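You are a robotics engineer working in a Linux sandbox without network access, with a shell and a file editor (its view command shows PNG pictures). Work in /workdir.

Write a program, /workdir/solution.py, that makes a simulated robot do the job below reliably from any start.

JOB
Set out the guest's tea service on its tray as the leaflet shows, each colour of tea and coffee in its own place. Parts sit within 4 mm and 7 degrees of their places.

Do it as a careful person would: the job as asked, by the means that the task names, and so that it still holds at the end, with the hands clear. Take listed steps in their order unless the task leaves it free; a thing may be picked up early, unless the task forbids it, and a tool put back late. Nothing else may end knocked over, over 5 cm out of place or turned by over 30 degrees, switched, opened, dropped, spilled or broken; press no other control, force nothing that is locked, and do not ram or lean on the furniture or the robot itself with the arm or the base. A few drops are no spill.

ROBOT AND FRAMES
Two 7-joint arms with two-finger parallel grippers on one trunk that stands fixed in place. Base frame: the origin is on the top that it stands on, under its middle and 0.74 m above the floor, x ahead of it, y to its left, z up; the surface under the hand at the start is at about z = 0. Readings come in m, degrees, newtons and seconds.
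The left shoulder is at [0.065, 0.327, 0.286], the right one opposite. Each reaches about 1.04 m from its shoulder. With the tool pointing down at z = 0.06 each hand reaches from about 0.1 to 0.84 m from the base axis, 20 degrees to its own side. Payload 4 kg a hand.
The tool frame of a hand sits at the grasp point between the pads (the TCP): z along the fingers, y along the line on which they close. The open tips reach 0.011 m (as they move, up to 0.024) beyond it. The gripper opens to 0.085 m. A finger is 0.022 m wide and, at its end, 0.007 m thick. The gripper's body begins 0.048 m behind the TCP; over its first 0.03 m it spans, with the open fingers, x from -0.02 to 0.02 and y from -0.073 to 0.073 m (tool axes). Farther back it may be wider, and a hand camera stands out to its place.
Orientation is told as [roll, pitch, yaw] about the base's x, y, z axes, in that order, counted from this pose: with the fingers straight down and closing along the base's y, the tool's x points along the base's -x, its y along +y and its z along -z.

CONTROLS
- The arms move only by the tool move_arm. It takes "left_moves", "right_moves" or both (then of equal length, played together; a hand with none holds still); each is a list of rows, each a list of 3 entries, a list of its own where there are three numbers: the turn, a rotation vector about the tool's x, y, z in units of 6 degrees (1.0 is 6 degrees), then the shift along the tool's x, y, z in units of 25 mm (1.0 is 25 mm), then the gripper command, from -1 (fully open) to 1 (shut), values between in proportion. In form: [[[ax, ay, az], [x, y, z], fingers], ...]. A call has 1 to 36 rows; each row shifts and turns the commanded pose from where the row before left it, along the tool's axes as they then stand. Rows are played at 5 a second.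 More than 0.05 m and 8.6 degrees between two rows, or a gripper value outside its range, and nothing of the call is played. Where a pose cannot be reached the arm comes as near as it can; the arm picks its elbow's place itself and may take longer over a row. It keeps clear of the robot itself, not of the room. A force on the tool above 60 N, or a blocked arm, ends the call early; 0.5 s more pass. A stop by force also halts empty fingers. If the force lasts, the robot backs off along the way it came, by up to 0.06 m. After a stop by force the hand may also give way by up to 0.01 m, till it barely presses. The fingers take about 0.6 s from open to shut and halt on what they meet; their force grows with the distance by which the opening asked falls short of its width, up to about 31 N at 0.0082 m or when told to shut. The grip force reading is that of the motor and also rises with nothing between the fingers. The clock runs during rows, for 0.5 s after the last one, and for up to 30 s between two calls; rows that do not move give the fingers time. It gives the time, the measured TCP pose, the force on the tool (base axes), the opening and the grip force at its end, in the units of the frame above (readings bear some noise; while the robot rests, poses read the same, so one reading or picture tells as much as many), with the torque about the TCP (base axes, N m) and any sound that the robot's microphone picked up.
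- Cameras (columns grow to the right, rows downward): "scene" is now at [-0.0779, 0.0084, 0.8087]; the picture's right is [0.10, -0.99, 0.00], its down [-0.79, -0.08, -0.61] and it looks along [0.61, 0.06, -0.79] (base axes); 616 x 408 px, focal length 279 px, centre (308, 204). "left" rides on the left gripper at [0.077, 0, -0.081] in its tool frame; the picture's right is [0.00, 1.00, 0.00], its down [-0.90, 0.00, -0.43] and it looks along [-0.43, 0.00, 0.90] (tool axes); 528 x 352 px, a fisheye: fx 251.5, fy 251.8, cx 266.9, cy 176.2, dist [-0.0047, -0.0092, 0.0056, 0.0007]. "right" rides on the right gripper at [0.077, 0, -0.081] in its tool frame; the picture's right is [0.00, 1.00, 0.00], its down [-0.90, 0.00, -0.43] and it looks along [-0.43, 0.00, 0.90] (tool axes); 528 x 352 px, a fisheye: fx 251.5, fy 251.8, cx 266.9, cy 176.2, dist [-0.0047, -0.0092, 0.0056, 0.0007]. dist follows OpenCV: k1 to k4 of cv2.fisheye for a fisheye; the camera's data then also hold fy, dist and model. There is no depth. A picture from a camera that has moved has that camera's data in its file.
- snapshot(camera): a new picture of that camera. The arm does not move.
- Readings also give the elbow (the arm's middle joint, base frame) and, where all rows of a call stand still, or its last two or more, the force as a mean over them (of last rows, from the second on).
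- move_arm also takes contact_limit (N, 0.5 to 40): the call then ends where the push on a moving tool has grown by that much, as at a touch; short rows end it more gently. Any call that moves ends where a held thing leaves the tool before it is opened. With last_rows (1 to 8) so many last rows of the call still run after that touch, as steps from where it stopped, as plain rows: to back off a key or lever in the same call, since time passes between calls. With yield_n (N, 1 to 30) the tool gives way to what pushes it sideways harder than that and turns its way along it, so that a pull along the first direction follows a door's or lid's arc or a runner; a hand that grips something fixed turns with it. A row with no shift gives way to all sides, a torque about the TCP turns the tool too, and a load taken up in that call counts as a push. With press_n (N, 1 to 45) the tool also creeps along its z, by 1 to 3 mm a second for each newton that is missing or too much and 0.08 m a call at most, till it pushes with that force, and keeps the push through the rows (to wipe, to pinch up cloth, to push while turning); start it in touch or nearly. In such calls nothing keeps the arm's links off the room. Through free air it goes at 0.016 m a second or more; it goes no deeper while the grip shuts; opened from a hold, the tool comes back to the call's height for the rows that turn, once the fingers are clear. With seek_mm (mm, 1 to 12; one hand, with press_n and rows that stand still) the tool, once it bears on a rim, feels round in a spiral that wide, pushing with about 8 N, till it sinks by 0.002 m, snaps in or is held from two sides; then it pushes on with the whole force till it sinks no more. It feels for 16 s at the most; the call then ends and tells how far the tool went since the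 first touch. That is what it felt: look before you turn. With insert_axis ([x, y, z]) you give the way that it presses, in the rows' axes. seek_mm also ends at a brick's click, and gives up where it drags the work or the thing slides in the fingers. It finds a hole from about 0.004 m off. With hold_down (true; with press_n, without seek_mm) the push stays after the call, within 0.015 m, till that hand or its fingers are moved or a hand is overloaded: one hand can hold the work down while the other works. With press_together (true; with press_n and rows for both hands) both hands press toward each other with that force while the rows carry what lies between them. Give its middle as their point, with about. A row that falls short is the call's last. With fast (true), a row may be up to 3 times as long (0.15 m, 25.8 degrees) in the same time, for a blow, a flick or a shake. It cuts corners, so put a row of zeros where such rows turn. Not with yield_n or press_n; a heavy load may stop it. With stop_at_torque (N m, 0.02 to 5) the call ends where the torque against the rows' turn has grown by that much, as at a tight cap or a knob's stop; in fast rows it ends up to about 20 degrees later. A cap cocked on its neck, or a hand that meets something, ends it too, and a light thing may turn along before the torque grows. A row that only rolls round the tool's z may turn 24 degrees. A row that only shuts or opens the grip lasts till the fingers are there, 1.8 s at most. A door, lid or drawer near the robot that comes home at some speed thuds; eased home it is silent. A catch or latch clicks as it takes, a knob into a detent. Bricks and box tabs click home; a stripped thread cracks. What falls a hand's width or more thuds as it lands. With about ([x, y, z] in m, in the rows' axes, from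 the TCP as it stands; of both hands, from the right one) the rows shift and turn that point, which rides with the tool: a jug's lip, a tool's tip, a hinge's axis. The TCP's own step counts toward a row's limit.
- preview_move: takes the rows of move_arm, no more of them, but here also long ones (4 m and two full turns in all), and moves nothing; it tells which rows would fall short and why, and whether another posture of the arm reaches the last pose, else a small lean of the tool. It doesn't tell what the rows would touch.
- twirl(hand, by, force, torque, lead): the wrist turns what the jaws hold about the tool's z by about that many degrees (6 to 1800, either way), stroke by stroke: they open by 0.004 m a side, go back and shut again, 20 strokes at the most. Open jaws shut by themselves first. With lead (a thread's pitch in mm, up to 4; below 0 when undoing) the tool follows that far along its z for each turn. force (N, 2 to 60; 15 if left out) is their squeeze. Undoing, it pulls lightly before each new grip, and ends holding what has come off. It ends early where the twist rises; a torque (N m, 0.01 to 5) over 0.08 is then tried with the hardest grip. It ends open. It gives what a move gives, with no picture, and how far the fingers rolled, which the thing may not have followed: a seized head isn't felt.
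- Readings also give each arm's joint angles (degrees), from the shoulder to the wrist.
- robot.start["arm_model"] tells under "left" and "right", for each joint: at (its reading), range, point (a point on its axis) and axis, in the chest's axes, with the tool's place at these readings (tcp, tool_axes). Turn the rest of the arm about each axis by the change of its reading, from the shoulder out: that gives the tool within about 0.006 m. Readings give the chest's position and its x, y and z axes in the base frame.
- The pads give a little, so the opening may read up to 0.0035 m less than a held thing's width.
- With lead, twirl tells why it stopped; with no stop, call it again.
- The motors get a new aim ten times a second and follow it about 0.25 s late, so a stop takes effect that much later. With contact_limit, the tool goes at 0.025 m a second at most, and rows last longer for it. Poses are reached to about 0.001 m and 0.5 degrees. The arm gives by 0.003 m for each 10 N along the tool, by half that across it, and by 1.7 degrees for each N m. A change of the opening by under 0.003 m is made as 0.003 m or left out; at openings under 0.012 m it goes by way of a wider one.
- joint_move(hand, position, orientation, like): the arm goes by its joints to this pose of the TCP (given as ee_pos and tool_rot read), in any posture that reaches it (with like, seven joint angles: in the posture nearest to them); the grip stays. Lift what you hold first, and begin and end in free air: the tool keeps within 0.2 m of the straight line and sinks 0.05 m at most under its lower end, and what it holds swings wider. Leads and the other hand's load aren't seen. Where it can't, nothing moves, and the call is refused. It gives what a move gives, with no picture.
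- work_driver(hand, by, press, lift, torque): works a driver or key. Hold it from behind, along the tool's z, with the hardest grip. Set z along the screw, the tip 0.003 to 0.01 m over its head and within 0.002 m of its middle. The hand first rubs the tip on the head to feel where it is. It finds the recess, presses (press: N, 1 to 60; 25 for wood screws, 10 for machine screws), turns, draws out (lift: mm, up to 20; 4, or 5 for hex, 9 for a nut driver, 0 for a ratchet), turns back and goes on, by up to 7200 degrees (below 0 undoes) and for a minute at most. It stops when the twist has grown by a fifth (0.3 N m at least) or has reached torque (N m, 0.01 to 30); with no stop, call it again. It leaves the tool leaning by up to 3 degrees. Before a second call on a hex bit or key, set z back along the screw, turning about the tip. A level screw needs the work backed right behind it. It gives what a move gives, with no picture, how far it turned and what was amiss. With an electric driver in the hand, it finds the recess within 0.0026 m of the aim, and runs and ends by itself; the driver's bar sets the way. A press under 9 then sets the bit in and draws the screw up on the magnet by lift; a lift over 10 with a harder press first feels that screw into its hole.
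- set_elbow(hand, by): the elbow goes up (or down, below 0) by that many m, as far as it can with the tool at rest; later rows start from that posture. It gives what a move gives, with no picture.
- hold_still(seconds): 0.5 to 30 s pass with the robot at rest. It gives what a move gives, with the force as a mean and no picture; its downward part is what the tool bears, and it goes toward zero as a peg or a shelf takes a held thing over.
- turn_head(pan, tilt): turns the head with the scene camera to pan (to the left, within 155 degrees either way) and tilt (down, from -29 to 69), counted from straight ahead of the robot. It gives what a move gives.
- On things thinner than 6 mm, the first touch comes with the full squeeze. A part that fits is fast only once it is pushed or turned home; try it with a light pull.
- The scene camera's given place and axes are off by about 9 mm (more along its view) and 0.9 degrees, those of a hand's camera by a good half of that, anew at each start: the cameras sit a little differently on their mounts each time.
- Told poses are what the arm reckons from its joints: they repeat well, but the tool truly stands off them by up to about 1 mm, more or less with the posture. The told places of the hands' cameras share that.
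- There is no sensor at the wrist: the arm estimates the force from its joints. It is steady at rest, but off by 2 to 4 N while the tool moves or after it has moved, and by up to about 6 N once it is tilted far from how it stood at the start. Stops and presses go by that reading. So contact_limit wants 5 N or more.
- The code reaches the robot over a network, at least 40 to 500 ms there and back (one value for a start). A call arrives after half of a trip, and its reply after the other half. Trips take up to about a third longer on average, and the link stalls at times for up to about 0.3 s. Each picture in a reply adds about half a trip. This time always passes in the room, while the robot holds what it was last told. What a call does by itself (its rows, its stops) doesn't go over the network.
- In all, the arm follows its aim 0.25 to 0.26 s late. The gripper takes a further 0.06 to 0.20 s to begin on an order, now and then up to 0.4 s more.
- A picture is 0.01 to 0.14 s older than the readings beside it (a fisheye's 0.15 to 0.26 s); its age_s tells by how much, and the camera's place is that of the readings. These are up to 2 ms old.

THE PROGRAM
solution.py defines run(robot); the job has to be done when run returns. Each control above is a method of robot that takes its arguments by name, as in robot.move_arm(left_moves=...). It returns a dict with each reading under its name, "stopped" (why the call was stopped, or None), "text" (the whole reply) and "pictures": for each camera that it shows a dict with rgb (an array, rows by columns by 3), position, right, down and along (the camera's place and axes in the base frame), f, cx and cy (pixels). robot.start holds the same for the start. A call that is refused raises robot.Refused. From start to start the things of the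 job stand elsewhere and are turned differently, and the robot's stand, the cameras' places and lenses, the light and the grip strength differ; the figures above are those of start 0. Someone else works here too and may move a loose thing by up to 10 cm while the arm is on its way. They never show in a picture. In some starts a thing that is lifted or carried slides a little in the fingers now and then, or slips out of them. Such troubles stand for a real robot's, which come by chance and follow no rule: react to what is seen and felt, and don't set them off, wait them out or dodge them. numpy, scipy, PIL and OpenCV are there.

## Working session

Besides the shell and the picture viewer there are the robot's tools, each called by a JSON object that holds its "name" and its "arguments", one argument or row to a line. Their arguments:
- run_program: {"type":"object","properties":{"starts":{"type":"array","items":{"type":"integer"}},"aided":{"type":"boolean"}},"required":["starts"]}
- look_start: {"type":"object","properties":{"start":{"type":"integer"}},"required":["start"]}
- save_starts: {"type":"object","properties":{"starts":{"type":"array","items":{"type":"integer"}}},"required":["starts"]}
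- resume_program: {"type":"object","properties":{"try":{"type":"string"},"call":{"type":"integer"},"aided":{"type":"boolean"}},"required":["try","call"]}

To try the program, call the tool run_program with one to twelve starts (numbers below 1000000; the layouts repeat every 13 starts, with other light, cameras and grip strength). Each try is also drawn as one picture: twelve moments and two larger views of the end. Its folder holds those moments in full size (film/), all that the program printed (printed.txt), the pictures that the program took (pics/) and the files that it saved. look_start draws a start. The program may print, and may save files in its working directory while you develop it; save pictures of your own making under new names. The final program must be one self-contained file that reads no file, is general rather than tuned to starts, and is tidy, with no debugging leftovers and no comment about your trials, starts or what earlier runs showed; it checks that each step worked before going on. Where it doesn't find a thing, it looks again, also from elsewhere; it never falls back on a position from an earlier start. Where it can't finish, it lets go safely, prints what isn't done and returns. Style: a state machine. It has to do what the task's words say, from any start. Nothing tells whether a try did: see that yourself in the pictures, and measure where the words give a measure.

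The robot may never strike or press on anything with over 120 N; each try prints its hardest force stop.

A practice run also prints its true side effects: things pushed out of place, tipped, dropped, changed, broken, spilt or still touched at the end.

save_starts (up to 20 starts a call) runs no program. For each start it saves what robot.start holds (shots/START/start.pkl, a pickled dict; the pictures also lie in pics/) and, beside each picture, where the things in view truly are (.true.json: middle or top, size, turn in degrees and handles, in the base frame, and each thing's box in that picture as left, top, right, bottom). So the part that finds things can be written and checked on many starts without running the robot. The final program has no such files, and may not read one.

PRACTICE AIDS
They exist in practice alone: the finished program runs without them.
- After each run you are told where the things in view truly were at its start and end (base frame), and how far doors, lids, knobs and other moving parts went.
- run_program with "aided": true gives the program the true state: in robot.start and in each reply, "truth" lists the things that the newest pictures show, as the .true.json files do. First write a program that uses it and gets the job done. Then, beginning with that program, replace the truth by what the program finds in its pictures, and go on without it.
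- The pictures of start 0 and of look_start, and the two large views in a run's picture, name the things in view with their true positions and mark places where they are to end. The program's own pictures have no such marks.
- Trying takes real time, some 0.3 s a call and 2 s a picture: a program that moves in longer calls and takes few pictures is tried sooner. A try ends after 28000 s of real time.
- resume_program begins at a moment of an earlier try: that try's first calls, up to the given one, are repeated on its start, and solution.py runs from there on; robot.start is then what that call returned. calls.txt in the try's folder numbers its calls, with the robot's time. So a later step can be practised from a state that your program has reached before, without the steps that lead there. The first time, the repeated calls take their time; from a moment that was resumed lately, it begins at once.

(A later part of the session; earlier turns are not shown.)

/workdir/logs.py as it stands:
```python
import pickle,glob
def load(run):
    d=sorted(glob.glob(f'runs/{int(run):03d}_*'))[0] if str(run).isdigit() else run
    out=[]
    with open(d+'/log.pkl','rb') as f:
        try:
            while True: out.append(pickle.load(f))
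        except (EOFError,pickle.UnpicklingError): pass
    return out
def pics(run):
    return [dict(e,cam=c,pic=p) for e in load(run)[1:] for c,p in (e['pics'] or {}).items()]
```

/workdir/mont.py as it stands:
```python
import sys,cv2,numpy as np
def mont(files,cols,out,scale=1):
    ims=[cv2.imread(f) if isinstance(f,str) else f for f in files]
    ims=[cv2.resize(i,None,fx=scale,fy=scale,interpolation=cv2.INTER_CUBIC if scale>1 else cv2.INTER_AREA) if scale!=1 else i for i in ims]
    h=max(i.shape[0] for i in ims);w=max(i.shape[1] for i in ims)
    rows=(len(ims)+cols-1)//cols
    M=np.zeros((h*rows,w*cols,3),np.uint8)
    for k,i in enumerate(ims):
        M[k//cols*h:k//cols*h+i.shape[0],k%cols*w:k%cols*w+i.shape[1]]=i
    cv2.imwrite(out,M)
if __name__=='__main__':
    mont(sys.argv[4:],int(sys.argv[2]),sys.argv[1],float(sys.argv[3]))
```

{"name": "run_program", "arguments": {
  "starts": [103,104,105,106,108,109,110,111,112,113,114,115]
}}

```text
start 103: the program ran to its end; ended at 205 s after 28 calls; force stops 0; side effects: none; picture: runs/037_start103/film.png
truly, at the start (base frame, m): tea tray middle [0.53, 0.365, 0.017], turned 90.0 degrees; saucer middle [0.448, 0.015, 0.019], turned 90.0 degrees; coffee cup middle [0.698, 0.019, 0.037], turned 86.0 degrees; small water bottle middle [0.404, 0.146, 0.075], turned 29.0 degrees; saucer middle [0.574, 0.015, 0.019], turned 90.0 degrees; coffee cup middle [0.727, 0.339, 0.028], turned 113.0 degrees; small water bottle middle [0.485, 0.139, 0.075], turned 25.0 degrees; welcome card middle [0.59, 0.132, 0.052], turned 90.0 degrees; lower divider middle [0.42, 0.623, 0.025], turned 90.0 degrees; upper divider middle [0.48, 0.623, 0.029], turned 90.0 degrees; breakfast tea carton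 middle [0.548, 0.663, 0.034], turned 90.0 degrees; mint tea carton middle [0.485, 0.724, 0.034], turned 135.0 degrees; camomile tea carton middle [0.549, 0.57, 0.034], turned -93.0 degrees; berry tea carton middle [0.548, 0.735, 0.034], turned 90.0 degrees; coffee capsule middle [0.721, 0.659, 0.02], turned 83.0 degrees; coffee capsule middle [0.625, 0.685, 0.023], turned -159.0 degrees
truly, at the end (base frame, m): tea tray middle [0.53, 0.365, 0.017], turned 90.0 degrees; saucer middle [0.448, 0.015, 0.019], turned 90.0 degrees; coffee cup middle [0.698, 0.019, 0.037], turned 86.0 degrees; small water bottle middle [0.404, 0.146, 0.075], turned 29.0 degrees; saucer middle [0.574, 0.015, 0.019], turned 90.0 degrees; coffee cup middle [0.727, 0.339, 0.028], turned 113.0 degrees; small water bottle middle [0.485, 0.139, 0.075], turned 25.0 degrees; welcome card middle [0.59, 0.132, 0.052], turned 90.0 degrees; lower divider middle [0.42, 0.623, 0.025], turned 90.0 degrees; upper divider middle [0.48, 0.623, 0.029], turned 90.0 degrees; breakfast tea carton middle [0.548, 0.663, 0.034], turned 90.0 degrees; mint tea carton middle [0.485, 0.724, 0.034], turned 135.0 degrees; camomile tea carton middle [0.549, 0.57, 0.034], turned -93.0 degrees; berry tea carton middle [0.548, 0.735, 0.034], turned 90.0 degrees; coffee capsule middle [0.721, 0.659, 0.02], turned 83.0 degrees; coffee capsule middle [0.625, 0.685, 0.023], turned -159.0 degrees
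The tray was not found.
Not done: the lower divider is not in its place.
Not done: the upper divider is not in its place.
Not done: the breakfast tea is not in its place.
Not done: the mint tea is not in its place.
Not done: the camomile tea is not in its place.
Not done: the berry tea is not in its place.
Not done: the milk pot is not in its place.
Not done: the milk pot is not in its place.
Not done: the teal capsule is not in its place.
Not done: the teal capsule is not in its place.
Not done: the gold capsule is not in its place.
Not done: the gold capsule is not in its place.
Not done: the water bottle is not in its place.
Not done: the water bottle is not in its place.
Not done: the welcome card is not in its place.
Not done: the saucer is not in its place.
Not done: the saucer is not in its place.
Not done: the cup is not in its place.
Not done: the cup is not in its place.

start 104: the program ran to its end; ended at 1025 s after 477 calls; force stops 0; side effects: none; picture: runs/037_start104/film.png
truly, at the start (base frame, m): tea tray middle [0.53, 0.065, 0.017], turned 90.0 degrees; saucer middle [0.449, -0.299, 0.019], turned 93.0 degrees; coffee cup middle [0.694, -0.305, 0.037], turned -148.0 degrees; small water bottle middle [0.419, -0.179, 0.075], turned 93.0 degrees; saucer middle [0.575, -0.292, 0.019], turned 93.0 degrees; coffee cup middle [0.671, -0.189, 0.037], turned 93.0 degrees; small water bottle middle [0.518, -0.172, 0.075], turned 151.0 degrees; welcome card middle [0.584, -0.174, 0.052], turned 93.0 degrees; lower divider middle [0.42, 0.323, 0.025], turned 90.0 degrees; upper divider middle [0.48, 0.323, 0.029], turned 90.0 degrees; breakfast tea carton middle [0.548, 0.363, 0.034], turned 90.0 degrees; mint tea carton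 middle [0.464, 0.461, 0.034], turned -153.0 degrees; camomile tea carton middle [0.548, 0.291, 0.034], turned 90.0 degrees; berry tea carton middle [0.548, 0.435, 0.034], turned 90.0 degrees; coffee capsule middle [0.699, 0.491, 0.014], turned -117.0 degrees; coffee capsule middle [0.613, 0.363, 0.023], turned 90.0 degrees
truly, at the end (base frame, m): tea tray middle [0.53, 0.065, 0.017], turned 90.0 degrees; saucer middle [0.596, -0.044, 0.017], turned 108.0 degrees; coffee cup middle [0.597, -0.035, 0.044], turned 89.0 degrees; small water bottle middle [0.456, 0.003, 0.073], turned 108.0 degrees; saucer middle [0.596, 0.067, 0.017], turned 124.0 degrees; coffee cup middle [0.597, 0.075, 0.044], turned 90.0 degrees; small water bottle middle [0.455, -0.062, 0.073], turned 151.0 degrees; welcome card middle [0.45, 0.075, 0.05], turned 90.0 degrees; lower divider middle [0.459, 0.173, 0.024], turned 90.0 degrees; upper divider middle [0.46, 0.173, 0.028], turned 0.0 degrees; breakfast tea carton middle [0.434, 0.149, 0.033], turned 90.0 degrees; mint tea carton middle [0.435, 0.197, 0.033], turned 180.0 degrees; camomile tea carton middle [0.484, 0.149, 0.033], turned 90.0 degrees; berry tea carton middle [0.483, 0.197, 0.033], turned 90.0 degrees; coffee capsule middle [0.631, 0.204, 0.021], turned -147.0 degrees; coffee capsule middle [0.63, 0.151, 0.021], turned 61.0 degrees

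start 105: the program ran to its end; ended at 1305 s after 601 calls; force stops 0; side effects: none; picture: runs/037_start105/film.png
truly, at the start (base frame, m): tea tray middle [0.53, 0.365, 0.017], turned 90.0 degrees; saucer middle [0.448, 0.015, 0.019], turned 90.0 degrees; coffee cup middle [0.679, -0.079, 0.026], turned -30.0 degrees; small water bottle middle [0.245, 0.102, 0.066], turned -69.0 degrees; saucer middle [0.574, 0.015, 0.019], turned 90.0 degrees; coffee cup middle [0.723, 0.21, 0.028], turned 77.0 degrees; small water bottle middle [0.51, 0.137, 0.075], turned 90.0 degrees; welcome card middle [0.59, 0.132, 0.052], turned 90.0 degrees; lower divider middle [0.42, 0.623, 0.025], turned 90.0 degrees; upper divider middle [0.48, 0.623, 0.029], turned 90.0 degrees; breakfast tea carton middle [0.548, 0.663, 0.034], turned 90.0 degrees; mint tea carton middle [0.485, 0.711, 0.034], turned 117.0 degrees; camomile tea carton middle [0.551, 0.598, 0.034], turned 120.0 degrees; berry tea carton middle [0.467, 0.769, 0.034], turned -88.0 degrees; coffee capsule middle [0.712, 0.53, 0.014], turned -158.0 degrees; coffee capsule middle [0.613, 0.663, 0.023], turned 90.0 degrees
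truly, at the end (base frame, m): tea tray middle [0.53, 0.365, 0.017], turned 90.0 degrees; saucer middle [0.596, 0.257, 0.017], turned 120.0 degrees; coffee cup middle [0.596, 0.266, 0.044], turned 90.0 degrees; small water bottle middle [0.455, 0.236, 0.073], turned -24.0 degrees; saucer middle [0.596, 0.368, 0.017], turned 120.0 degrees; coffee cup middle [0.596, 0.376, 0.044], turned 90.0 degrees; small water bottle middle [0.455, 0.303, 0.073], turned 105.0 degrees; welcome card middle [0.448, 0.376, 0.05], turned 90.0 degrees; upper divider middle [0.459, 0.473, 0.028], turned 0.0 degrees; breakfast tea carton middle [0.436, 0.449, 0.033], turned 90.0 degrees; mint tea carton middle [0.436, 0.498, 0.033], turned 90.0 degrees; camomile tea carton middle [0.483, 0.449, 0.033], turned 90.0 degrees; berry tea carton middle [0.484, 0.498, 0.033], turned -90.0 degrees; coffee capsule middle [0.63, 0.451, 0.021], turned -158.0 degrees; coffee capsule middle [0.63, 0.504, 0.021], turned 75.0 degrees; coffee capsule middle [0.582, 0.504, 0.021], turned -147.0 degrees

start 106: the program ran to its end; ended at 1196 s after 558 calls; force stops 0; side effects: none; picture: runs/037_start106/film.png
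truly, at the start (base frame, m): tea tray middle [0.53, 0.315, 0.017], turned 90.0 degrees; saucer middle [0.448, -0.035, 0.019], turned 90.0 degrees; coffee cup middle [0.676, -0.047, 0.037], turned 90.0 degrees; small water bottle middle [0.252, 0.015, 0.066], turned -56.0 degrees; saucer middle [0.574, -0.035, 0.019], turned 90.0 degrees; coffee cup middle [0.706, 0.16, 0.028], turned -83.0 degrees; small water bottle middle [0.496, 0.086, 0.075], turned -4.0 degrees; welcome card middle [0.59, 0.082, 0.052], turned 90.0 degrees; lower divider middle [0.42, 0.573, 0.025], turned 90.0 degrees; upper divider middle [0.48, 0.573, 0.029], turned 90.0 degrees; breakfast tea carton middle [0.519, 0.592, 0.034], turned 18.0 degrees; mint tea carton middle [0.477, 0.668, 0.034], turned -174.0 degrees; camomile tea carton middle [0.547, 0.523, 0.034], turned 100.0 degrees; berry tea carton middle [0.548, 0.685, 0.034], turned 90.0 degrees; coffee capsule middle [0.712, 0.737, 0.019], turned -109.0 degrees; coffee capsule middle [0.613, 0.613, 0.023], turned 90.0 degrees
truly, at the end (base frame, m): tea tray middle [0.53, 0.315, 0.017], turned 90.0 degrees; saucer middle [0.595, 0.207, 0.017], turned 120.0 degrees; coffee cup middle [0.596, 0.217, 0.044], turned 90.0 degrees; small water bottle middle [0.455, 0.188, 0.073], turned -10.0 degrees; saucer middle [0.595, 0.317, 0.017], turned 112.0 degrees; coffee cup middle [0.596, 0.326, 0.044], turned 90.0 degrees; small water bottle middle [0.455, 0.254, 0.073], turned 11.0 degrees; welcome card middle [0.45, 0.326, 0.05], turned 90.0 degrees; lower divider middle [0.459, 0.423, 0.024], turned 90.0 degrees; upper divider middle [0.459, 0.424, 0.028], turned -180.0 degrees; breakfast tea carton middle [0.435, 0.4, 0.033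], turned 0.0 degrees; mint tea carton middle [0.435, 0.448, 0.033], turned -180.0 degrees; camomile tea carton middle [0.484, 0.399, 0.033], turned 90.0 degrees; berry tea carton middle [0.484, 0.447, 0.033], turned 90.0 degrees; coffee capsule middle [0.63, 0.454, 0.021], turned -125.0 degrees; coffee capsule middle [0.629, 0.401, 0.021], turned 75.0 degrees
carry: the left hand fell short: stopped in row 22 (left hand): the held thing left the tool; the commanded pose is now the measured one

start 108: the program ran to its end; ended at 197 s after 28 calls; force stops 0; side effects: none; picture: runs/037_start108/film.png
truly, at the start (base frame, m): tea tray middle [0.53, 0.315, 0.017], turned 90.0 degrees; saucer middle [0.448, -0.035, 0.019], turned 90.0 degrees; coffee cup middle [0.711, -0.049, 0.037], turned -40.0 degrees; small water bottle middle [0.245, 0.027, 0.066], turned 96.0 degrees; saucer middle [0.574, -0.035, 0.019], turned 90.0 degrees; coffee cup middle [0.676, 0.063, 0.037], turned 90.0 degrees; small water bottle middle [0.51, 0.087, 0.075], turned 90.0 degrees; welcome card middle [0.59, 0.082, 0.052], turned 90.0 degrees; lower divider middle [0.42, 0.573, 0.025], turned 90.0 degrees; upper divider middle [0.48, 0.573, 0.029], turned 90.0 degrees; breakfast tea carton middle [0.548, 0.613, 0.034], turned 90.0 degrees; mint tea carton middle [0.477, 0.667, 0.034], turned -66.0 degrees; camomile tea carton middle [0.548, 0.541, 0.034], turned 90.0 degrees; berry tea carton middle [0.548, 0.685, 0.034], turned 90.0 degrees; coffee capsule middle [0.632, 0.736, 0.019], turned -176.0 degrees; coffee capsule middle [0.613, 0.613, 0.023], turned 90.0 degrees
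truly, at the end (base frame, m): tea tray middle [0.53, 0.315, 0.017], turned 90.0 degrees; saucer middle [0.448, -0.035, 0.019], turned 90.0 degrees; coffee cup middle [0.711, -0.049, 0.037], turned -40.0 degrees; small water bottle middle [0.245, 0.027, 0.066], turned 96.0 degrees; saucer middle [0.574, -0.035, 0.019], turned 90.0 degrees; coffee cup middle [0.676, 0.063, 0.037], turned 90.0 degrees; small water bottle middle [0.51, 0.087, 0.075], turned 90.0 degrees; welcome card middle [0.59, 0.082, 0.052], turned 90.0 degrees; lower divider middle [0.42, 0.573, 0.025], turned 90.0 degrees; upper divider middle [0.48, 0.573, 0.029], turned 90.0 degrees; breakfast tea carton middle [0.548, 0.613, 0.034], turned 90.0 degrees; mint tea carton middle [0.477, 0.667, 0.034], turned -66.0 degrees; camomile tea carton middle [0.548, 0.541, 0.034], turned 90.0 degrees; berry tea carton middle [0.548, 0.685, 0.034], turned 90.0 degrees; coffee capsule middle [0.632, 0.736, 0.019], turned -176.0 degrees; coffee capsule middle [0.613, 0.613, 0.023], turned 90.0 degrees
The tray was not found.
Not done: the lower divider is not in its place.
Not done: the upper divider is not in its place.
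Not done: the breakfast tea is not in its place.
Not done: the mint tea is not in its place.
Not done: the camomile tea is not in its place.
Not done: the berry tea is not in its place.
Not done: the milk pot is not in its place.
Not done: the milk pot is not in its place.
Not done: the teal capsule is not in its place.
Not done: the teal capsule is not in its place.
Not done: the gold capsule is not in its place.
Not done: the gold capsule is not in its place.
Not done: the water bottle is not in its place.
Not done: the water bottle is not in its place.
Not done: the welcome card is not in its place.
Not done: the saucer is not in its place.
Not done: the saucer is not in its place.
Not done: the cup is not in its place.
Not done: the cup is not in its place.

start 109: the program ran to its end; ended at 1102 s after 481 calls; force stops 0; side effects: none; picture: runs/037_start109/film.png
truly, at the start (base frame, m): tea tray middle [0.53, 0.315, 0.017], turned 90.0 degrees; saucer middle [0.448, -0.035, 0.019], turned 90.0 degrees; coffee cup middle [0.733, -0.041, 0.028], turned -81.0 degrees; small water bottle middle [0.425, 0.087, 0.075], turned 90.0 degrees; saucer middle [0.574, -0.035, 0.019], turned 90.0 degrees; coffee cup middle [0.676, 0.063, 0.037], turned 90.0 degrees; small water bottle middle [0.515, 0.098, 0.075], turned 137.0 degrees; welcome card middle [0.59, 0.082, 0.052], turned 90.0 degrees; lower divider middle [0.42, 0.573, 0.025], turned 90.0 degrees; upper divider middle [0.48, 0.573, 0.029], turned 90.0 degrees; breakfast tea carton middle [0.548, 0.613, 0.034], turned 90.0 degrees; mint tea carton middle [0.458, 0.708, 0.034], turned -141.0 degrees; camomile tea carton middle [0.548, 0.541, 0.034], turned 90.0 degrees; berry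 tea carton middle [0.524, 0.702, 0.034], turned 59.0 degrees; coffee capsule middle [0.711, 0.405, 0.014], turned 115.0 degrees; coffee capsule middle [0.613, 0.613, 0.023], turned 90.0 degrees
truly, at the end (base frame, m): tea tray middle [0.53, 0.315, 0.017], turned 90.0 degrees; saucer middle [0.597, 0.207, 0.017], turned 120.0 degrees; coffee cup middle [0.596, 0.215, 0.044], turned 91.0 degrees; small water bottle middle [0.456, 0.187, 0.073], turned 105.0 degrees; saucer middle [0.596, 0.318, 0.017], turned 120.0 degrees; coffee cup middle [0.596, 0.326, 0.044], turned 89.0 degrees; small water bottle middle [0.456, 0.252, 0.073], turned 152.0 degrees; welcome card middle [0.45, 0.326, 0.05], turned 90.0 degrees; lower divider middle [0.459, 0.423, 0.024], turned 90.0 degrees; upper divider middle [0.46, 0.423, 0.028], turned 0.0 degrees; breakfast tea carton middle [0.435, 0.398, 0.033], turned 90.0 degrees; mint tea carton middle [0.435, 0.448, 0.033], turned -180.0 degrees; camomile tea carton middle [0.484, 0.399, 0.033], turned 90.0 degrees; berry tea carton middle [0.484, 0.446, 0.033], turned 0.0 degrees; coffee capsule middle [0.631, 0.401, 0.021], turned 115.0 degrees; coffee capsule middle [0.631, 0.454, 0.021], turned 76.0 degrees
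carry: the left hand fell short: stopped in row 7 (left hand): the held thing left the tool; the commanded pose is now the measured one

start 110: the program ran to its end; ended at 1021 s after 491 calls; force stops 0; side effects: none; picture: runs/037_start110/film.png
truly, at the start (base frame, m): tea tray middle [0.53, 0.465, 0.017], turned 90.0 degrees; saucer middle [0.448, 0.115, 0.019], turned 90.0 degrees; coffee cup middle [0.728, 0.103, 0.028], turned 133.0 degrees; small water bottle middle [0.425, 0.237, 0.075], turned 90.0 degrees; saucer middle [0.574, 0.115, 0.019], turned 90.0 degrees; coffee cup middle [0.719, 0.355, 0.028], turned -72.0 degrees; small water bottle middle [0.541, 0.238, 0.075], turned -151.0 degrees; welcome card middle [0.59, 0.232, 0.052], turned 90.0 degrees; lower divider middle [0.42, 0.723, 0.025], turned 90.0 degrees; upper divider middle [0.48, 0.723, 0.029], turned 90.0 degrees; breakfast tea carton middle [0.539, 0.756, 0.034], turned -82.0 degrees; mint tea carton middle [0.456, 0.846, 0.034], turned -44.0 degrees; camomile tea carton middle [0.518, 0.688, 0.034], turned 99.0 degrees; berry tea carton middle [0.53, 0.855, 0.034], turned 7.0 degrees; coffee capsule middle [0.715, 0.547, 0.014], turned 56.0 degrees; coffee capsule middle [0.613, 0.763, 0.023], turned 90.0 degrees
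truly, at the end (base frame, m): tea tray middle [0.53, 0.465, 0.017], turned 90.0 degrees; saucer middle [0.597, 0.358, 0.017], turned 120.0 degrees; coffee cup middle [0.597, 0.367, 0.044], turned 90.0 degrees; small water bottle middle [0.456, 0.402, 0.073], turned 120.0 degrees; saucer middle [0.596, 0.468, 0.017], turned 120.0 degrees; coffee cup middle [0.597, 0.476, 0.044], turned 89.0 degrees; small water bottle middle [0.455, 0.338, 0.073], turned -136.0 degrees; welcome card middle [0.448, 0.475, 0.05], turned 90.0 degrees; lower divider middle [0.459, 0.573, 0.024], turned 90.0 degrees; upper divider middle [0.459, 0.573, 0.028], turned 0.0 degrees; breakfast tea carton middle [0.435, 0.55, 0.033], turned -90.0 degrees; mint tea carton middle [0.435, 0.598, 0.033], turned -90.0 degrees; camomile tea carton middle [0.484, 0.549, 0.033], turned 90.0 degrees; berry tea carton middle [0.484, 0.598, 0.033], turned 0.0 degrees; coffee capsule middle [0.631, 0.551, 0.021], turned 56.0 degrees; coffee capsule middle [0.631, 0.605, 0.021], turned 75.0 degrees

start 111: the program ran to its end; ended at 1103 s after 486 calls; force stops 0; side effects: none; picture: runs/037_start111/film.png
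truly, at the start (base frame, m): tea tray middle [0.53, 0.465, 0.017], turned 90.0 degrees; saucer middle [0.448, 0.115, 0.019], turned 90.0 degrees; coffee cup middle [0.701, 0.058, 0.037], turned -69.0 degrees; small water bottle middle [0.234, 0.122, 0.066], turned -14.0 degrees; saucer middle [0.574, 0.115, 0.019], turned 90.0 degrees; coffee cup middle [0.665, 0.235, 0.037], turned -79.0 degrees; small water bottle middle [0.523, 0.243, 0.075], turned 0.0 degrees; welcome card middle [0.59, 0.232, 0.052], turned 90.0 degrees; lower divider middle [0.42, 0.732, 0.025], turned 90.0 degrees; upper divider middle [0.48, 0.731, 0.029], turned 90.0 degrees; breakfast tea carton middle [0.542, 0.785, 0.034], turned -176.0 degrees; mint tea carton middle [0.446, 0.867, 0.034], turned -125.0 degrees; camomile tea carton middle [0.548, 0.699, 0.034], turned 90.0 degrees; berry tea carton middle [0.518, 0.847, 0.034], turned -48.0 degrees; coffee capsule middle [0.715, 0.377, 0.014], turned 11.0 degrees; coffee capsule middle [0.613, 0.771, 0.023], turned 90.0 degrees
truly, at the end (base frame, m): tea tray middle [0.53, 0.465, 0.017], turned 90.0 degrees; saucer middle [0.596, 0.357, 0.017], turned 120.0 degrees; coffee cup middle [0.597, 0.366, 0.044], turned 90.0 degrees; small water bottle middle [0.456, 0.337, 0.073], turned 31.0 degrees; saucer middle [0.596, 0.467, 0.017], turned 120.0 degrees; coffee cup middle [0.596, 0.476, 0.044], turned 89.0 degrees; small water bottle middle [0.456, 0.403, 0.073], turned 19.0 degrees; welcome card middle [0.45, 0.474, 0.05], turned 90.0 degrees; lower divider middle [0.459, 0.573, 0.024], turned 90.0 degrees; upper divider middle [0.459, 0.573, 0.028], turned 0.0 degrees; breakfast tea carton middle [0.435, 0.549, 0.033],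 turned -180.0 degrees; mint tea carton middle [0.435, 0.598, 0.033], turned -180.0 degrees; camomile tea carton middle [0.484, 0.55, 0.033], turned 89.0 degrees; berry tea carton middle [0.483, 0.598, 0.033], turned -90.0 degrees; coffee capsule middle [0.631, 0.551, 0.021], turned 26.0 degrees; coffee capsule middle [0.63, 0.605, 0.021], turned 75.0 degrees
carry: the left hand fell short: stopped in row 23 (left hand): the held thing left the tool; the commanded pose is now the measured one
carry: the left hand fell short: stopped in row 6 (left hand): the held thing left the tool; the commanded pose is now the measured one

start 112: the program ran to its end; ended at 2233 s after 712 calls; force stops 0; side effects: none; picture: runs/037_start112/film.png
truly, at the start (base frame, m): tea tray middle [0.523, 0.452, 0.017], turned 90.0 degrees; saucer middle [0.453, 0.087, 0.019], turned 89.0 degrees; coffee cup middle [0.694, 0.069, 0.037], turned -113.0 degrees; small water bottle middle [0.409, 0.187, 0.075], turned 88.0 degrees; saucer middle [0.579, 0.086, 0.019], turned 89.0 degrees; coffee cup middle [0.705, 0.177, 0.037], turned 77.0 degrees; small water bottle middle [0.516, 0.208, 0.075], turned 89.0 degrees; welcome card middle [0.596, 0.202, 0.052], turned 89.0 degrees; lower divider middle [0.423, 0.708, 0.025], turned 90.0 degrees; upper divider middle [0.483, 0.708, 0.029], turned 90.0 degrees; breakfast tea carton middle [0.551, 0.748, 0.034], turned 90.0 degrees; mint tea carton middle [0.468, 0.82, 0.034], turned 90.0 degrees; camomile tea carton middle [0.527, 0.686, 0.034], turned 174.0 degrees; berry tea carton middle [0.558, 0.854, 0.034], turned -140.0 degrees; coffee capsule middle [0.726, 0.709, 0.019], turned -142.0 degrees; coffee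 capsule middle [0.616, 0.748, 0.023], turned 90.0 degrees
truly, at the end (base frame, m): tea tray middle [0.524, 0.452, 0.017], turned 90.0 degrees; saucer middle [0.453, 0.087, 0.019], turned 89.0 degrees; coffee cup middle [0.694, 0.069, 0.037], turned -113.0 degrees; small water bottle middle [0.409, 0.187, 0.075], turned 88.0 degrees; saucer middle [0.579, 0.086, 0.019], turned 89.0 degrees; coffee cup middle [0.705, 0.177, 0.037], turned 77.0 degrees; small water bottle middle [0.516, 0.208, 0.075], turned 89.0 degrees; welcome card middle [0.596, 0.202, 0.052], turned 89.0 degrees; upper divider middle [0.452, 0.559, 0.028], turned 0.0 degrees; breakfast tea carton middle [0.428, 0.536, 0.033], turned 90.0 degrees; mint tea carton middle [0.429, 0.584, 0.033], turned 90.0 degrees; camomile tea carton middle [0.476, 0.536, 0.033], turned -179.0 degrees; berry tea carton middle [0.474, 0.583, 0.033], turned 180.0 degrees; coffee capsule middle [0.726, 0.709, 0.019], turned -142.0 degrees; coffee capsule middle [0.616, 0.748, 0.023], turned 90.0 degrees; coffee capsule middle [0.693, 0.894, 0.014], turned -117.0 degrees
approach: there is no free way for the left hand
approach: there is no free way for the left hand
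Not done: the milk pot is not in its place.
Not done: the teal capsule is not in its place.
Not done: the teal capsule is not in its place.
Not done: the gold capsule is not in its place.
Not done: the gold capsule is not in its place.
Not done: the water bottle is not in its place.
Not done: the water bottle is not in its place.
Not done: the welcome card is not in its place.
Not done: the saucer is not in its place.
Not done: the saucer is not in its place.
Not done: the cup is not in its place.
Not done: the cup is not in its place.

start 113: the program ran to its end; ended at 1091 s after 496 calls; force stops 0; side effects: none; picture: runs/037_start113/film.png
truly, at the start (base frame, m): tea tray middle [0.53, 0.465, 0.017], turned 90.0 degrees; saucer middle [0.448, 0.115, 0.019], turned 90.0 degrees; coffee cup middle [0.721, 0.333, 0.028], turned 84.0 degrees; small water bottle middle [0.425, 0.237, 0.075], turned 90.0 degrees; saucer middle [0.574, 0.115, 0.019], turned 90.0 degrees; coffee cup middle [0.69, 0.083, 0.037], turned 77.0 degrees; small water bottle middle [0.492, 0.254, 0.075], turned 96.0 degrees; welcome card middle [0.59, 0.232, 0.052], turned 90.0 degrees; lower divider middle [0.42, 0.73, 0.025], turned 90.0 degrees; upper divider middle [0.48, 0.73, 0.029], turned 90.0 degrees; breakfast tea carton middle [0.548, 0.769, 0.034], turned 90.0 degrees; mint tea carton middle [0.466, 0.842, 0.034], turned 90.0 degrees; camomile tea carton middle [0.548, 0.697, 0.034], turned 90.0 degrees; berry tea carton middle [0.549, 0.841, 0.034], turned 90.0 degrees; coffee capsule middle [0.721, 0.788, 0.02], turned -140.0 degrees; coffee capsule middle [0.613, 0.769, 0.023], turned 90.0 degrees
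truly, at the end (base frame, m): tea tray middle [0.53, 0.465, 0.017], turned 90.0 degrees; saucer middle [0.596, 0.357, 0.017], turned 120.0 degrees; coffee cup middle [0.596, 0.476, 0.044], turned 91.0 degrees; small water bottle middle [0.455, 0.337, 0.073], turned 105.0 degrees; saucer middle [0.596, 0.468, 0.017], turned 120.0 degrees; coffee cup middle [0.596, 0.366, 0.044], turned 90.0 degrees; small water bottle middle [0.456, 0.402, 0.073], turned 111.0 degrees; welcome card middle [0.448, 0.475, 0.05], turned 90.0 degrees; lower divider middle [0.459, 0.573, 0.024], turned 90.0 degrees; upper divider middle [0.459, 0.573, 0.028], turned 0.0 degrees; breakfast tea carton middle [0.435, 0.549, 0.033], turned 90.0 degrees; mint tea carton middle [0.435, 0.597, 0.033], turned 90.0 degrees; camomile tea carton middle [0.484, 0.549, 0.033], turned 91.0 degrees; berry tea carton middle [0.483, 0.598, 0.033], turned 90.0 degrees; coffee capsule middle [0.631, 0.604, 0.021], turned -128.0 degrees; coffee capsule middle [0.631, 0.552, 0.021], turned 75.0 degrees

start 114: the program ran to its end; ended at 1175 s after 529 calls; force stops 0; side effects: none; picture: runs/037_start114/film.png
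truly, at the start (base frame, m): tea tray middle [0.53, 0.465, 0.017], turned 90.0 degrees; saucer middle [0.448, 0.115, 0.019], turned 90.0 degrees; coffee cup middle [0.725, 0.016, 0.022], turned -148.0 degrees; small water bottle middle [0.307, 0.194, 0.066], turned 48.0 degrees; saucer middle [0.574, 0.115, 0.019], turned 90.0 degrees; coffee cup middle [0.699, 0.225, 0.037], turned -143.0 degrees; small water bottle middle [0.51, 0.237, 0.075], turned 90.0 degrees; welcome card middle [0.59, 0.232, 0.052], turned 90.0 degrees; lower divider middle [0.42, 0.723, 0.025], turned 90.0 degrees; upper divider middle [0.48, 0.723, 0.029], turned 90.0 degrees; breakfast tea carton middle [0.533, 0.749, 0.034], turned 95.0 degrees; mint tea carton middle [0.467, 0.866, 0.034], turned -53.0 degrees; camomile tea carton middle [0.548, 0.691, 0.034], turned 90.0 degrees; berry tea carton middle [0.548, 0.835, 0.034], turned 90.0 degrees; coffee capsule middle [0.677, 0.702, 0.023], turned 160.0 degrees; coffee capsule middle [0.613, 0.763, 0.023], turned 90.0 degrees
truly, at the end (base frame, m): tea tray middle [0.53, 0.465, 0.017], turned 90.0 degrees; saucer middle [0.596, 0.357, 0.017], turned 120.0 degrees; coffee cup middle [0.597, 0.365, 0.044], turned 89.0 degrees; small water bottle middle [0.455, 0.337, 0.073], turned 79.0 degrees; saucer middle [0.596, 0.468, 0.017], turned 120.0 degrees; coffee cup middle [0.597, 0.476, 0.044], turned 91.0 degrees; small water bottle middle [0.455, 0.403, 0.073], turned 105.0 degrees; welcome card middle [0.449, 0.475, 0.05], turned 90.0 degrees; lower divider middle [0.46, 0.573, 0.024], turned 90.0 degrees; upper divider middle [0.46, 0.573, 0.028], turned 0.0 degrees; breakfast tea carton middle [0.435, 0.549, 0.033], turned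 90.0 degrees; mint tea carton middle [0.434, 0.597, 0.033], turned -90.0 degrees; camomile tea carton middle [0.484, 0.549, 0.033], turned 90.0 degrees; berry tea carton middle [0.483, 0.598, 0.033], turned 89.0 degrees; coffee capsule middle [0.63, 0.552, 0.021], turned 145.0 degrees; coffee capsule middle [0.63, 0.604, 0.021], turned 75.0 degrees

start 115: the program ran to its end; ended at 1051 s after 448 calls; force stops 0; side effects: none; picture: runs/037_start115/film.png
truly, at the start (base frame, m): tea tray middle [0.53, -0.035, 0.017], turned 90.0 degrees; saucer middle [0.45, -0.402, 0.019], turned 93.0 degrees; coffee cup middle [0.726, -0.374, 0.028], turned -165.0 degrees; small water bottle middle [0.42, -0.282, 0.075], turned 93.0 degrees; saucer middle [0.576, -0.395, 0.019], turned 93.0 degrees; coffee cup middle [0.722, -0.09, 0.028], turned 89.0 degrees; small water bottle middle [0.644, -0.297, 0.075], turned 177.0 degrees; welcome card middle [0.585, -0.278, 0.052], turned 93.0 degrees; lower divider middle [0.42, 0.223, 0.025], turned 90.0 degrees; upper divider middle [0.48, 0.223, 0.029], turned 90.0 degrees; breakfast tea carton middle [0.564, 0.245, 0.034], turned -88.0 degrees; mint tea carton middle [0.465, 0.335, 0.034], turned 90.0 degrees; camomile tea carton middle [0.548, 0.191, 0.034], turned 90.0 degrees; berry tea carton middle [0.548, 0.335, 0.034], turned 90.0 degrees; coffee capsule middle [0.734, 0.302, 0.014], turned -19.0 degrees; coffee capsule middle [0.616, 0.241, 0.023], turned 177.0 degrees
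truly, at the end (base frame, m): tea tray middle [0.53, -0.035, 0.017], turned 90.0 degrees; saucer middle [0.596, -0.143, 0.017], turned 123.0 degrees; coffee cup middle [0.598, -0.135, 0.044], turned 88.0 degrees; small water bottle middle [0.456, -0.098, 0.073], turned 108.0 degrees; saucer middle [0.596, -0.033, 0.017], turned 123.0 degrees; coffee cup middle [0.596, -0.025, 0.044], turned 91.0 degrees; small water bottle middle [0.454, -0.162, 0.073], turned -168.0 degrees; welcome card middle [0.451, -0.025, 0.05], turned 90.0 degrees; lower divider middle [0.459, 0.073, 0.024], turned 90.0 degrees; upper divider middle [0.459, 0.073, 0.028], turned 0.0 degrees; breakfast tea carton middle [0.435, 0.048, 0.033], turned -90.0 degrees; mint tea carton middle [0.435, 0.097, 0.033], turned 90.0 degrees; camomile tea carton middle [0.483, 0.049, 0.033], turned 90.0 degrees; berry tea carton middle [0.484, 0.097, 0.033], turned 90.0 degrees; coffee capsule middle [0.631, 0.104, 0.021], turned -34.0 degrees; coffee capsule middle [0.631, 0.05, 0.021], turned 162.0 degrees
```

```bash
cd /workdir; ls runs/037_start103 runs/037_start103/pics runs/037_start108/pics; cat runs/037_start103/calls.txt | cut -c1-200 | head -40; cat dev.py | head -120
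```

```text
runs/037_start103:
calls.txt
film
film.png
pics
printed.txt
solution.py

runs/037_start103/pics:
000_left.json
000_left.png
000_right.json
000_right.png
000_scene.json
000_scene.png
008_left.json
008_left.png
012_right.json
012_right.png
016_left.json
016_left.png
020_right.json
020_right.png
024_left.json
024_left.png
028_right.json
028_right.png
032_left.json
032_left.png
036_right.json
036_right.png

runs/037_start108/pics:
000_left.json
000_left.png
000_right.json
000_right.png
000_scene.json
000_scene.png
008_left.json
008_left.png
012_right.json
012_right.png
016_left.json
016_left.png
020_right.json
020_right.png
024_left.json
024_left.png
028_right.json
028_right.png
032_left.json
032_left.png
036_right.json
036_right.png
1 1.7 s move_arm
2 9.3 s joint_move
3 11.2 s move_arm
4 19.3 s joint_move
5 22.3 s joint_move
6 22.7 s snapshot
7 30.1 s joint_move
8 33.9 s joint_move
9 34.2 s snapshot
10 41.4 s joint_move
11 43.6 s joint_move
12 44.0 s snapshot
13 49.0 s joint_move
14 51.9 s joint_move
15 52.2 s snapshot
16 57.9 s joint_move
17 61.1 s joint_move
18 61.5 s snapshot
19 94.6 s joint_move
20 99.2 s joint_move
21 99.6 s snapshot
22 133.7 s joint_move
23 136.4 s joint_move
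24 136.7 s snapshot
25 168.8 s joint_move
26 171.1 s joint_move
27 171.4 s snapshot
28 204.4 s joint_move
import pickle,sys,glob,os,json,time
exec(''.join(open(f).read() for f in sorted(glob.glob('src/*.py'))))
from logs import pics,load
from mont import mont
from geo import gam,hit
np.set_printoptions(precision=4,suppress=True,linewidth=200)
def toolpose(s,h): return Pose(s[h+'_ee_pos'],Rotation.from_euler('xyz',s[h+'_tool_rot'],degrees=True).as_matrix()@DOWN)
exec(open('devser.py').read())
from types import SimpleNamespace as NS
def mkview(pic,st,h,mount=None,cast=np.zeros(2)):
    v=View(pic,NS(pose=toolpose(st,h),opening=st[h+'_opening'],cast=cast,mount=mount or _NOM,calibrated=mount is not None)); v.picture=pic; v.hand=h; return v
def mk(e,M=None):
    v=mkview(e['pic'],e['st'],e['cam'],M and Pose(*M[e['cam']])); v.tag=e['tag']; v.n=e['n']; return v
SURV=['runs/013_start1']+sorted(glob.glob('runs/014_*'))
def survey(d):
    "views, tray, truth of a survey run"
    P=[p for p in pics(d) if p['call']=='snapshot']
    T={}
    for e in load(d)[1:]:
        for t in e['st'].get('truth') or []: T[(t['name'],tuple(t['centre']))]=t
    c=d+'/cal2.pkl'
    if not os.path.exists(c):
        t=[t for t in T.values() if t['name']=='tea tray'][0]; M={}; TR={}
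        for h in('right','left'):
            V=[mk(p) for p in P if p['cam']==h]; m,f=calibrate(V,_NOM,level(*t["centre"][:2],0,t["yaw"]-90),False); M[h]=(m.p,m.R); TR[h]=(f.pose.p,f.pose.R)
            print(d,h,round(f.support,2),((f.pose.p[:2]-t['centre'][:2])/MM).round(1),round(f.pose.yaw,2),m.p/MM)
        pickle.dump((M,TR),open(c,'wb'))
    M,TR=pickle.load(open(c,'rb'))
    V=[mk(p,M) for p in P]; tray=Pose(*TR['left'])
    for h in M:
        c=colour_cast([v for v in V if v.hand==h and v.tag=='cal'],tray)
        for v in V:
            if v.hand==h: v.cast=c
    return V,tray,list(T.values())
def draw(v,items,scale=2,g=.7):
    I=cv2.resize(gam(v.picture['rgb'][:,:,::-1],g),None,fx=scale,fy=scale,interpolation=cv2.INTER_CUBIC)
    for S,P,*name in items:
        p,_=visible_outline(S,P,v)
        for q in (v.project(P(S.middle))[None] if 0 else v.project(p)): cv2.circle(I,tuple(((q+.5)*scale-.5).round().astype(int).tolist()),1,(0,0,255),-1)
        if name and len(p): cv2.putText(I,name[0],tuple((v.project(p).max(0)*scale).astype(int).tolist()),0,.4,(0,0,0))
    return I
def crop(v,S,P,size=200,dots=True):
    p,t=S.outline(P.inverse(v.eye)); px=v.project(P(p)); c=(px.min(0)+px.max(0))/2; h=(px.max(0)-px.min(0)).max()*.75; s=size/2/h
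    im=cv2.warpAffine(gam(v.picture['rgb'][:,:,::-1]),np.array([[s,0,size/2-c[0]*s],[0,s,size/2-c[1]*s]]),(size,size),flags=cv2.INTER_CUBIC)
    if dots:
        for q in (px-c)*s+size/2: cv2.circle(im,tuple(int(round(a)) for a in q),1,(0,0,255),-1)
    return im
def rundir(r): return sorted(glob.glob(f'runs/{int(r):03d}_*'))[0] if str(r).isdigit() else ('runs/'+r if not r.startswith('runs/') else r)
_LOGS={}
def log(r):
    d=rundir(r)
    if d not in _LOGS: _LOGS[d]=load(d)
    return _LOGS[d]
def states(r,name=''): return [(int(os.path.basename(f)[:4]),os.path.basename(f)[5:-4],f) for f in sorted(glob.glob(rundir(r)+f'/state/*{name}.pkl'))]
def jobat(r,path):
    L=log(r); n=int(os.path.basename(path)[:4])
    class Rb: start=dict(L[0]['start'])
    if 'arm_model' not in Rb.start: Rb.start['arm_model']=load(16)[0]['start']['arm_model']
    j=_restore(Job(Rb),path)
    if j.table and not j.bystanders and int(rundir(r)[5:8])<20: j.bystanders=[Thing(k,j.tray@P) for k,P in zip(BYSTANDERS,(level(-.016,-.547,0),level(.162,-.501,0,95),level(.162,-.595,0)))]
    if n: j.rig.readings.update(L[n]['st'])
    if int(rundir(r)[5:8])<18 and j.table:
        for a in j.arms: a.mount=Pose(*recal(r,j.tray)[a.side])
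    return j
def viewat(r,n,j):
    e=log(r)[n]; h=e['kw']['camera']; a=[a for a in j.arms if a.side==h][0]
    return mkview(e['pics'][h],e['st'],h,a.mount,a.cast)
def snaps(r,a,b): return [e['n'] for e in log(r)[a+1:b+1] if e['call']=='snapshot']
def spans(r,name):
    out=[]
    for l in open(rundir(r)+'/trace.txt'):
        w=l.split(); a,b=map(int,w[0].split('-'))
        if w[3]==name: out.append((a,b,rundir(r)+f'/state/{a:04d}_{name}.pkl',l))
    return out
def recal(r,tray):
    c=rundir(r)+'/cal2.pkl'
    if not os.path.exists(c):
        a,b,_,_=spans(r,'survey')[0]; M={}
        for h in('left','right'):
            V=[mkview(log(r)[n]['pics'][h],log(r)[n]['st'],h) for n in snaps(r,a,b) if log(r)[n]['kw']['camera']==h]
            m,f=calibrate(V,_NOM,tray,False); M[h]=(m.p,m.R); print('recal',r,h,f.support,f.pose.p-tray.p)
        pickle.dump(M,open(c,'wb'))
    return pickle.load(open(c,'rb'))
def show(r,ns,items=lambda j,v:[],st=None,cols=3,scale=1.25,out='v/a.png'):
    ims=[]; S=states(r)
    for n in ns:
        f=st or [s for s in S if s[0]<n][-1][2]; j=jobat(r,f); v=viewat(r,n,j); I=draw(v,items(j,v),scale); cv2.putText(I,str(n),(5,20),0,.7,(0,0,255),2); ims.append(I)
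    while len(ims)%cols: ims.append(ims[0]*0)
    cv2.imwrite(out,np.vstack([np.hstack(ims[i:i+cols]) for i in range(0,len(ims),cols)]))
def planinfo(r,f):
    j=jobat(r,f); p=j.plan; th=p.thing; T=th.pose@p.grip; G=p.goal@p.grip
    d=lambda P:f'{P.p.round(3)} z{P.R[:,2].round(2)} x{P.R[:,0].round(2)}'
    print(os.path.basename(f),p.arm.side,'cost',round(p.cost,1),'open',p.taking,p.leaving,'place',bool(p.place),'\n  part',d(th.pose),'\n  goal',d(p.goal),'\n  tool',d(T),'\n  toolgoal',d(G),'\n  grip',(p.grip.p/MM).round(),p.grip.R[:,2].round(2),p.grip.R[:,1].round(2))
```

View /workdir/runs/037_start112/film.png

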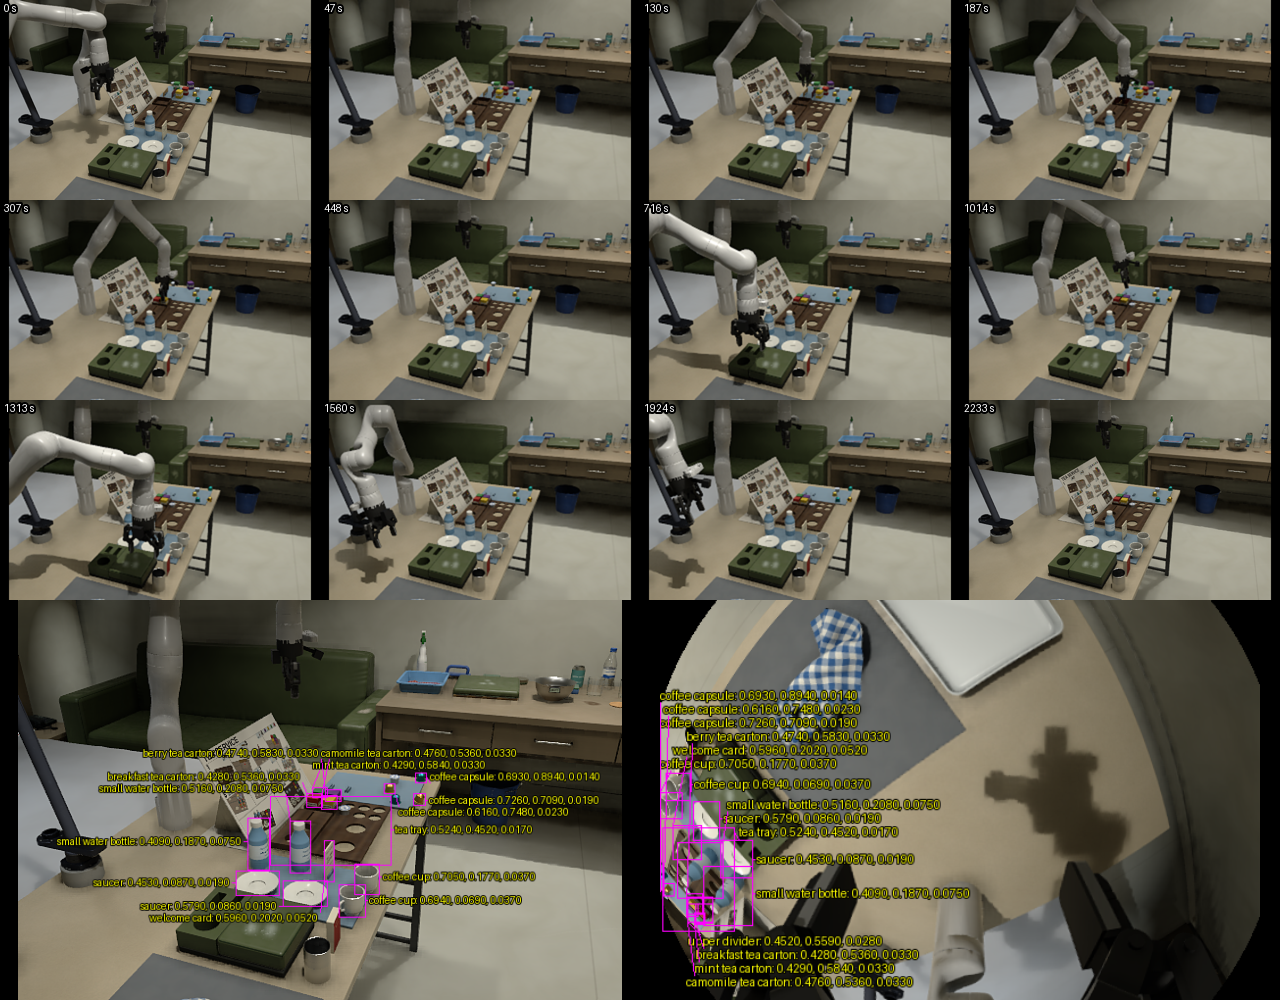

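```bash
cd /workdir && cat runs/037_start103/pics/008_left.json; ls runs/037_start112/pics | wc -l; python - <<'E'
import cv2,numpy as np
rows=[]
for s in (103,108):
    rows.append(np.hstack([cv2.imread(f'runs/037_start{s}/pics/{n}.png') for n in ('008_left','012_right','016_left')]))
cv2.imwrite('v/a.png',np.vstack(rows))
E
cat replay.py | head -50
```

```text
{"position": [0.6195, 0.2343, 0.4316], "right": [-0.1663, -0.9861, -0.0042], "down": [-0.9648, 0.1619, 0.2073], "along": [-0.2038, 0.0385, -0.9783], "f": 251.5, "cx": 266.9, "cy": 176.2, "fy": 251.8, "dist": [-0.0047, -0.0092, 0.0056, 0.0007], "model": "fisheye", "age_s": 0.206}576
# replay.py RUN [nstates] : runs the current source on a run's logged replies (as long as the calls match)
from dev import *
import faulthandler,resource
class End(BaseException): pass
class Rb:
    class Refused(Exception): pass
    def __init__(s,r,n=0): s.L=log(r); s.start=s.L[0]['start']; s.n=n
    def __getattr__(s,name):
        def f(**kw):
            s.n+=1
            if s.n>=len(s.L) or s.L[s.n]['call']!=name: print('diverged at',s.n,name); raise End
            e=s.L[s.n]; return dict(e['st'],pictures=e['pics'],text=e['text'],stopped=e['stopped'])
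        return f
def replay(r,k=2):
    rb=Rb(r); j=Job(rb); st=State.FIND_TRAY
    try:
        for _ in range(k):
            t=time.process_time(); nx=getattr(j,st.name.lower())(); print(st.name,'->',nx.name,'cpu',round(time.process_time()-t,1),'MB',resource.getrusage(0).ru_maxrss//1024,flush=True); st=nx
    except End: pass
    return j
if __name__=='__main__':
    faulthandler.dump_traceback_later(100,repeat=True)
    j=replay(sys.argv[1],int(sys.argv[2]) if len(sys.argv)>2 else 2); print([k.name for k in j.missing()])
```

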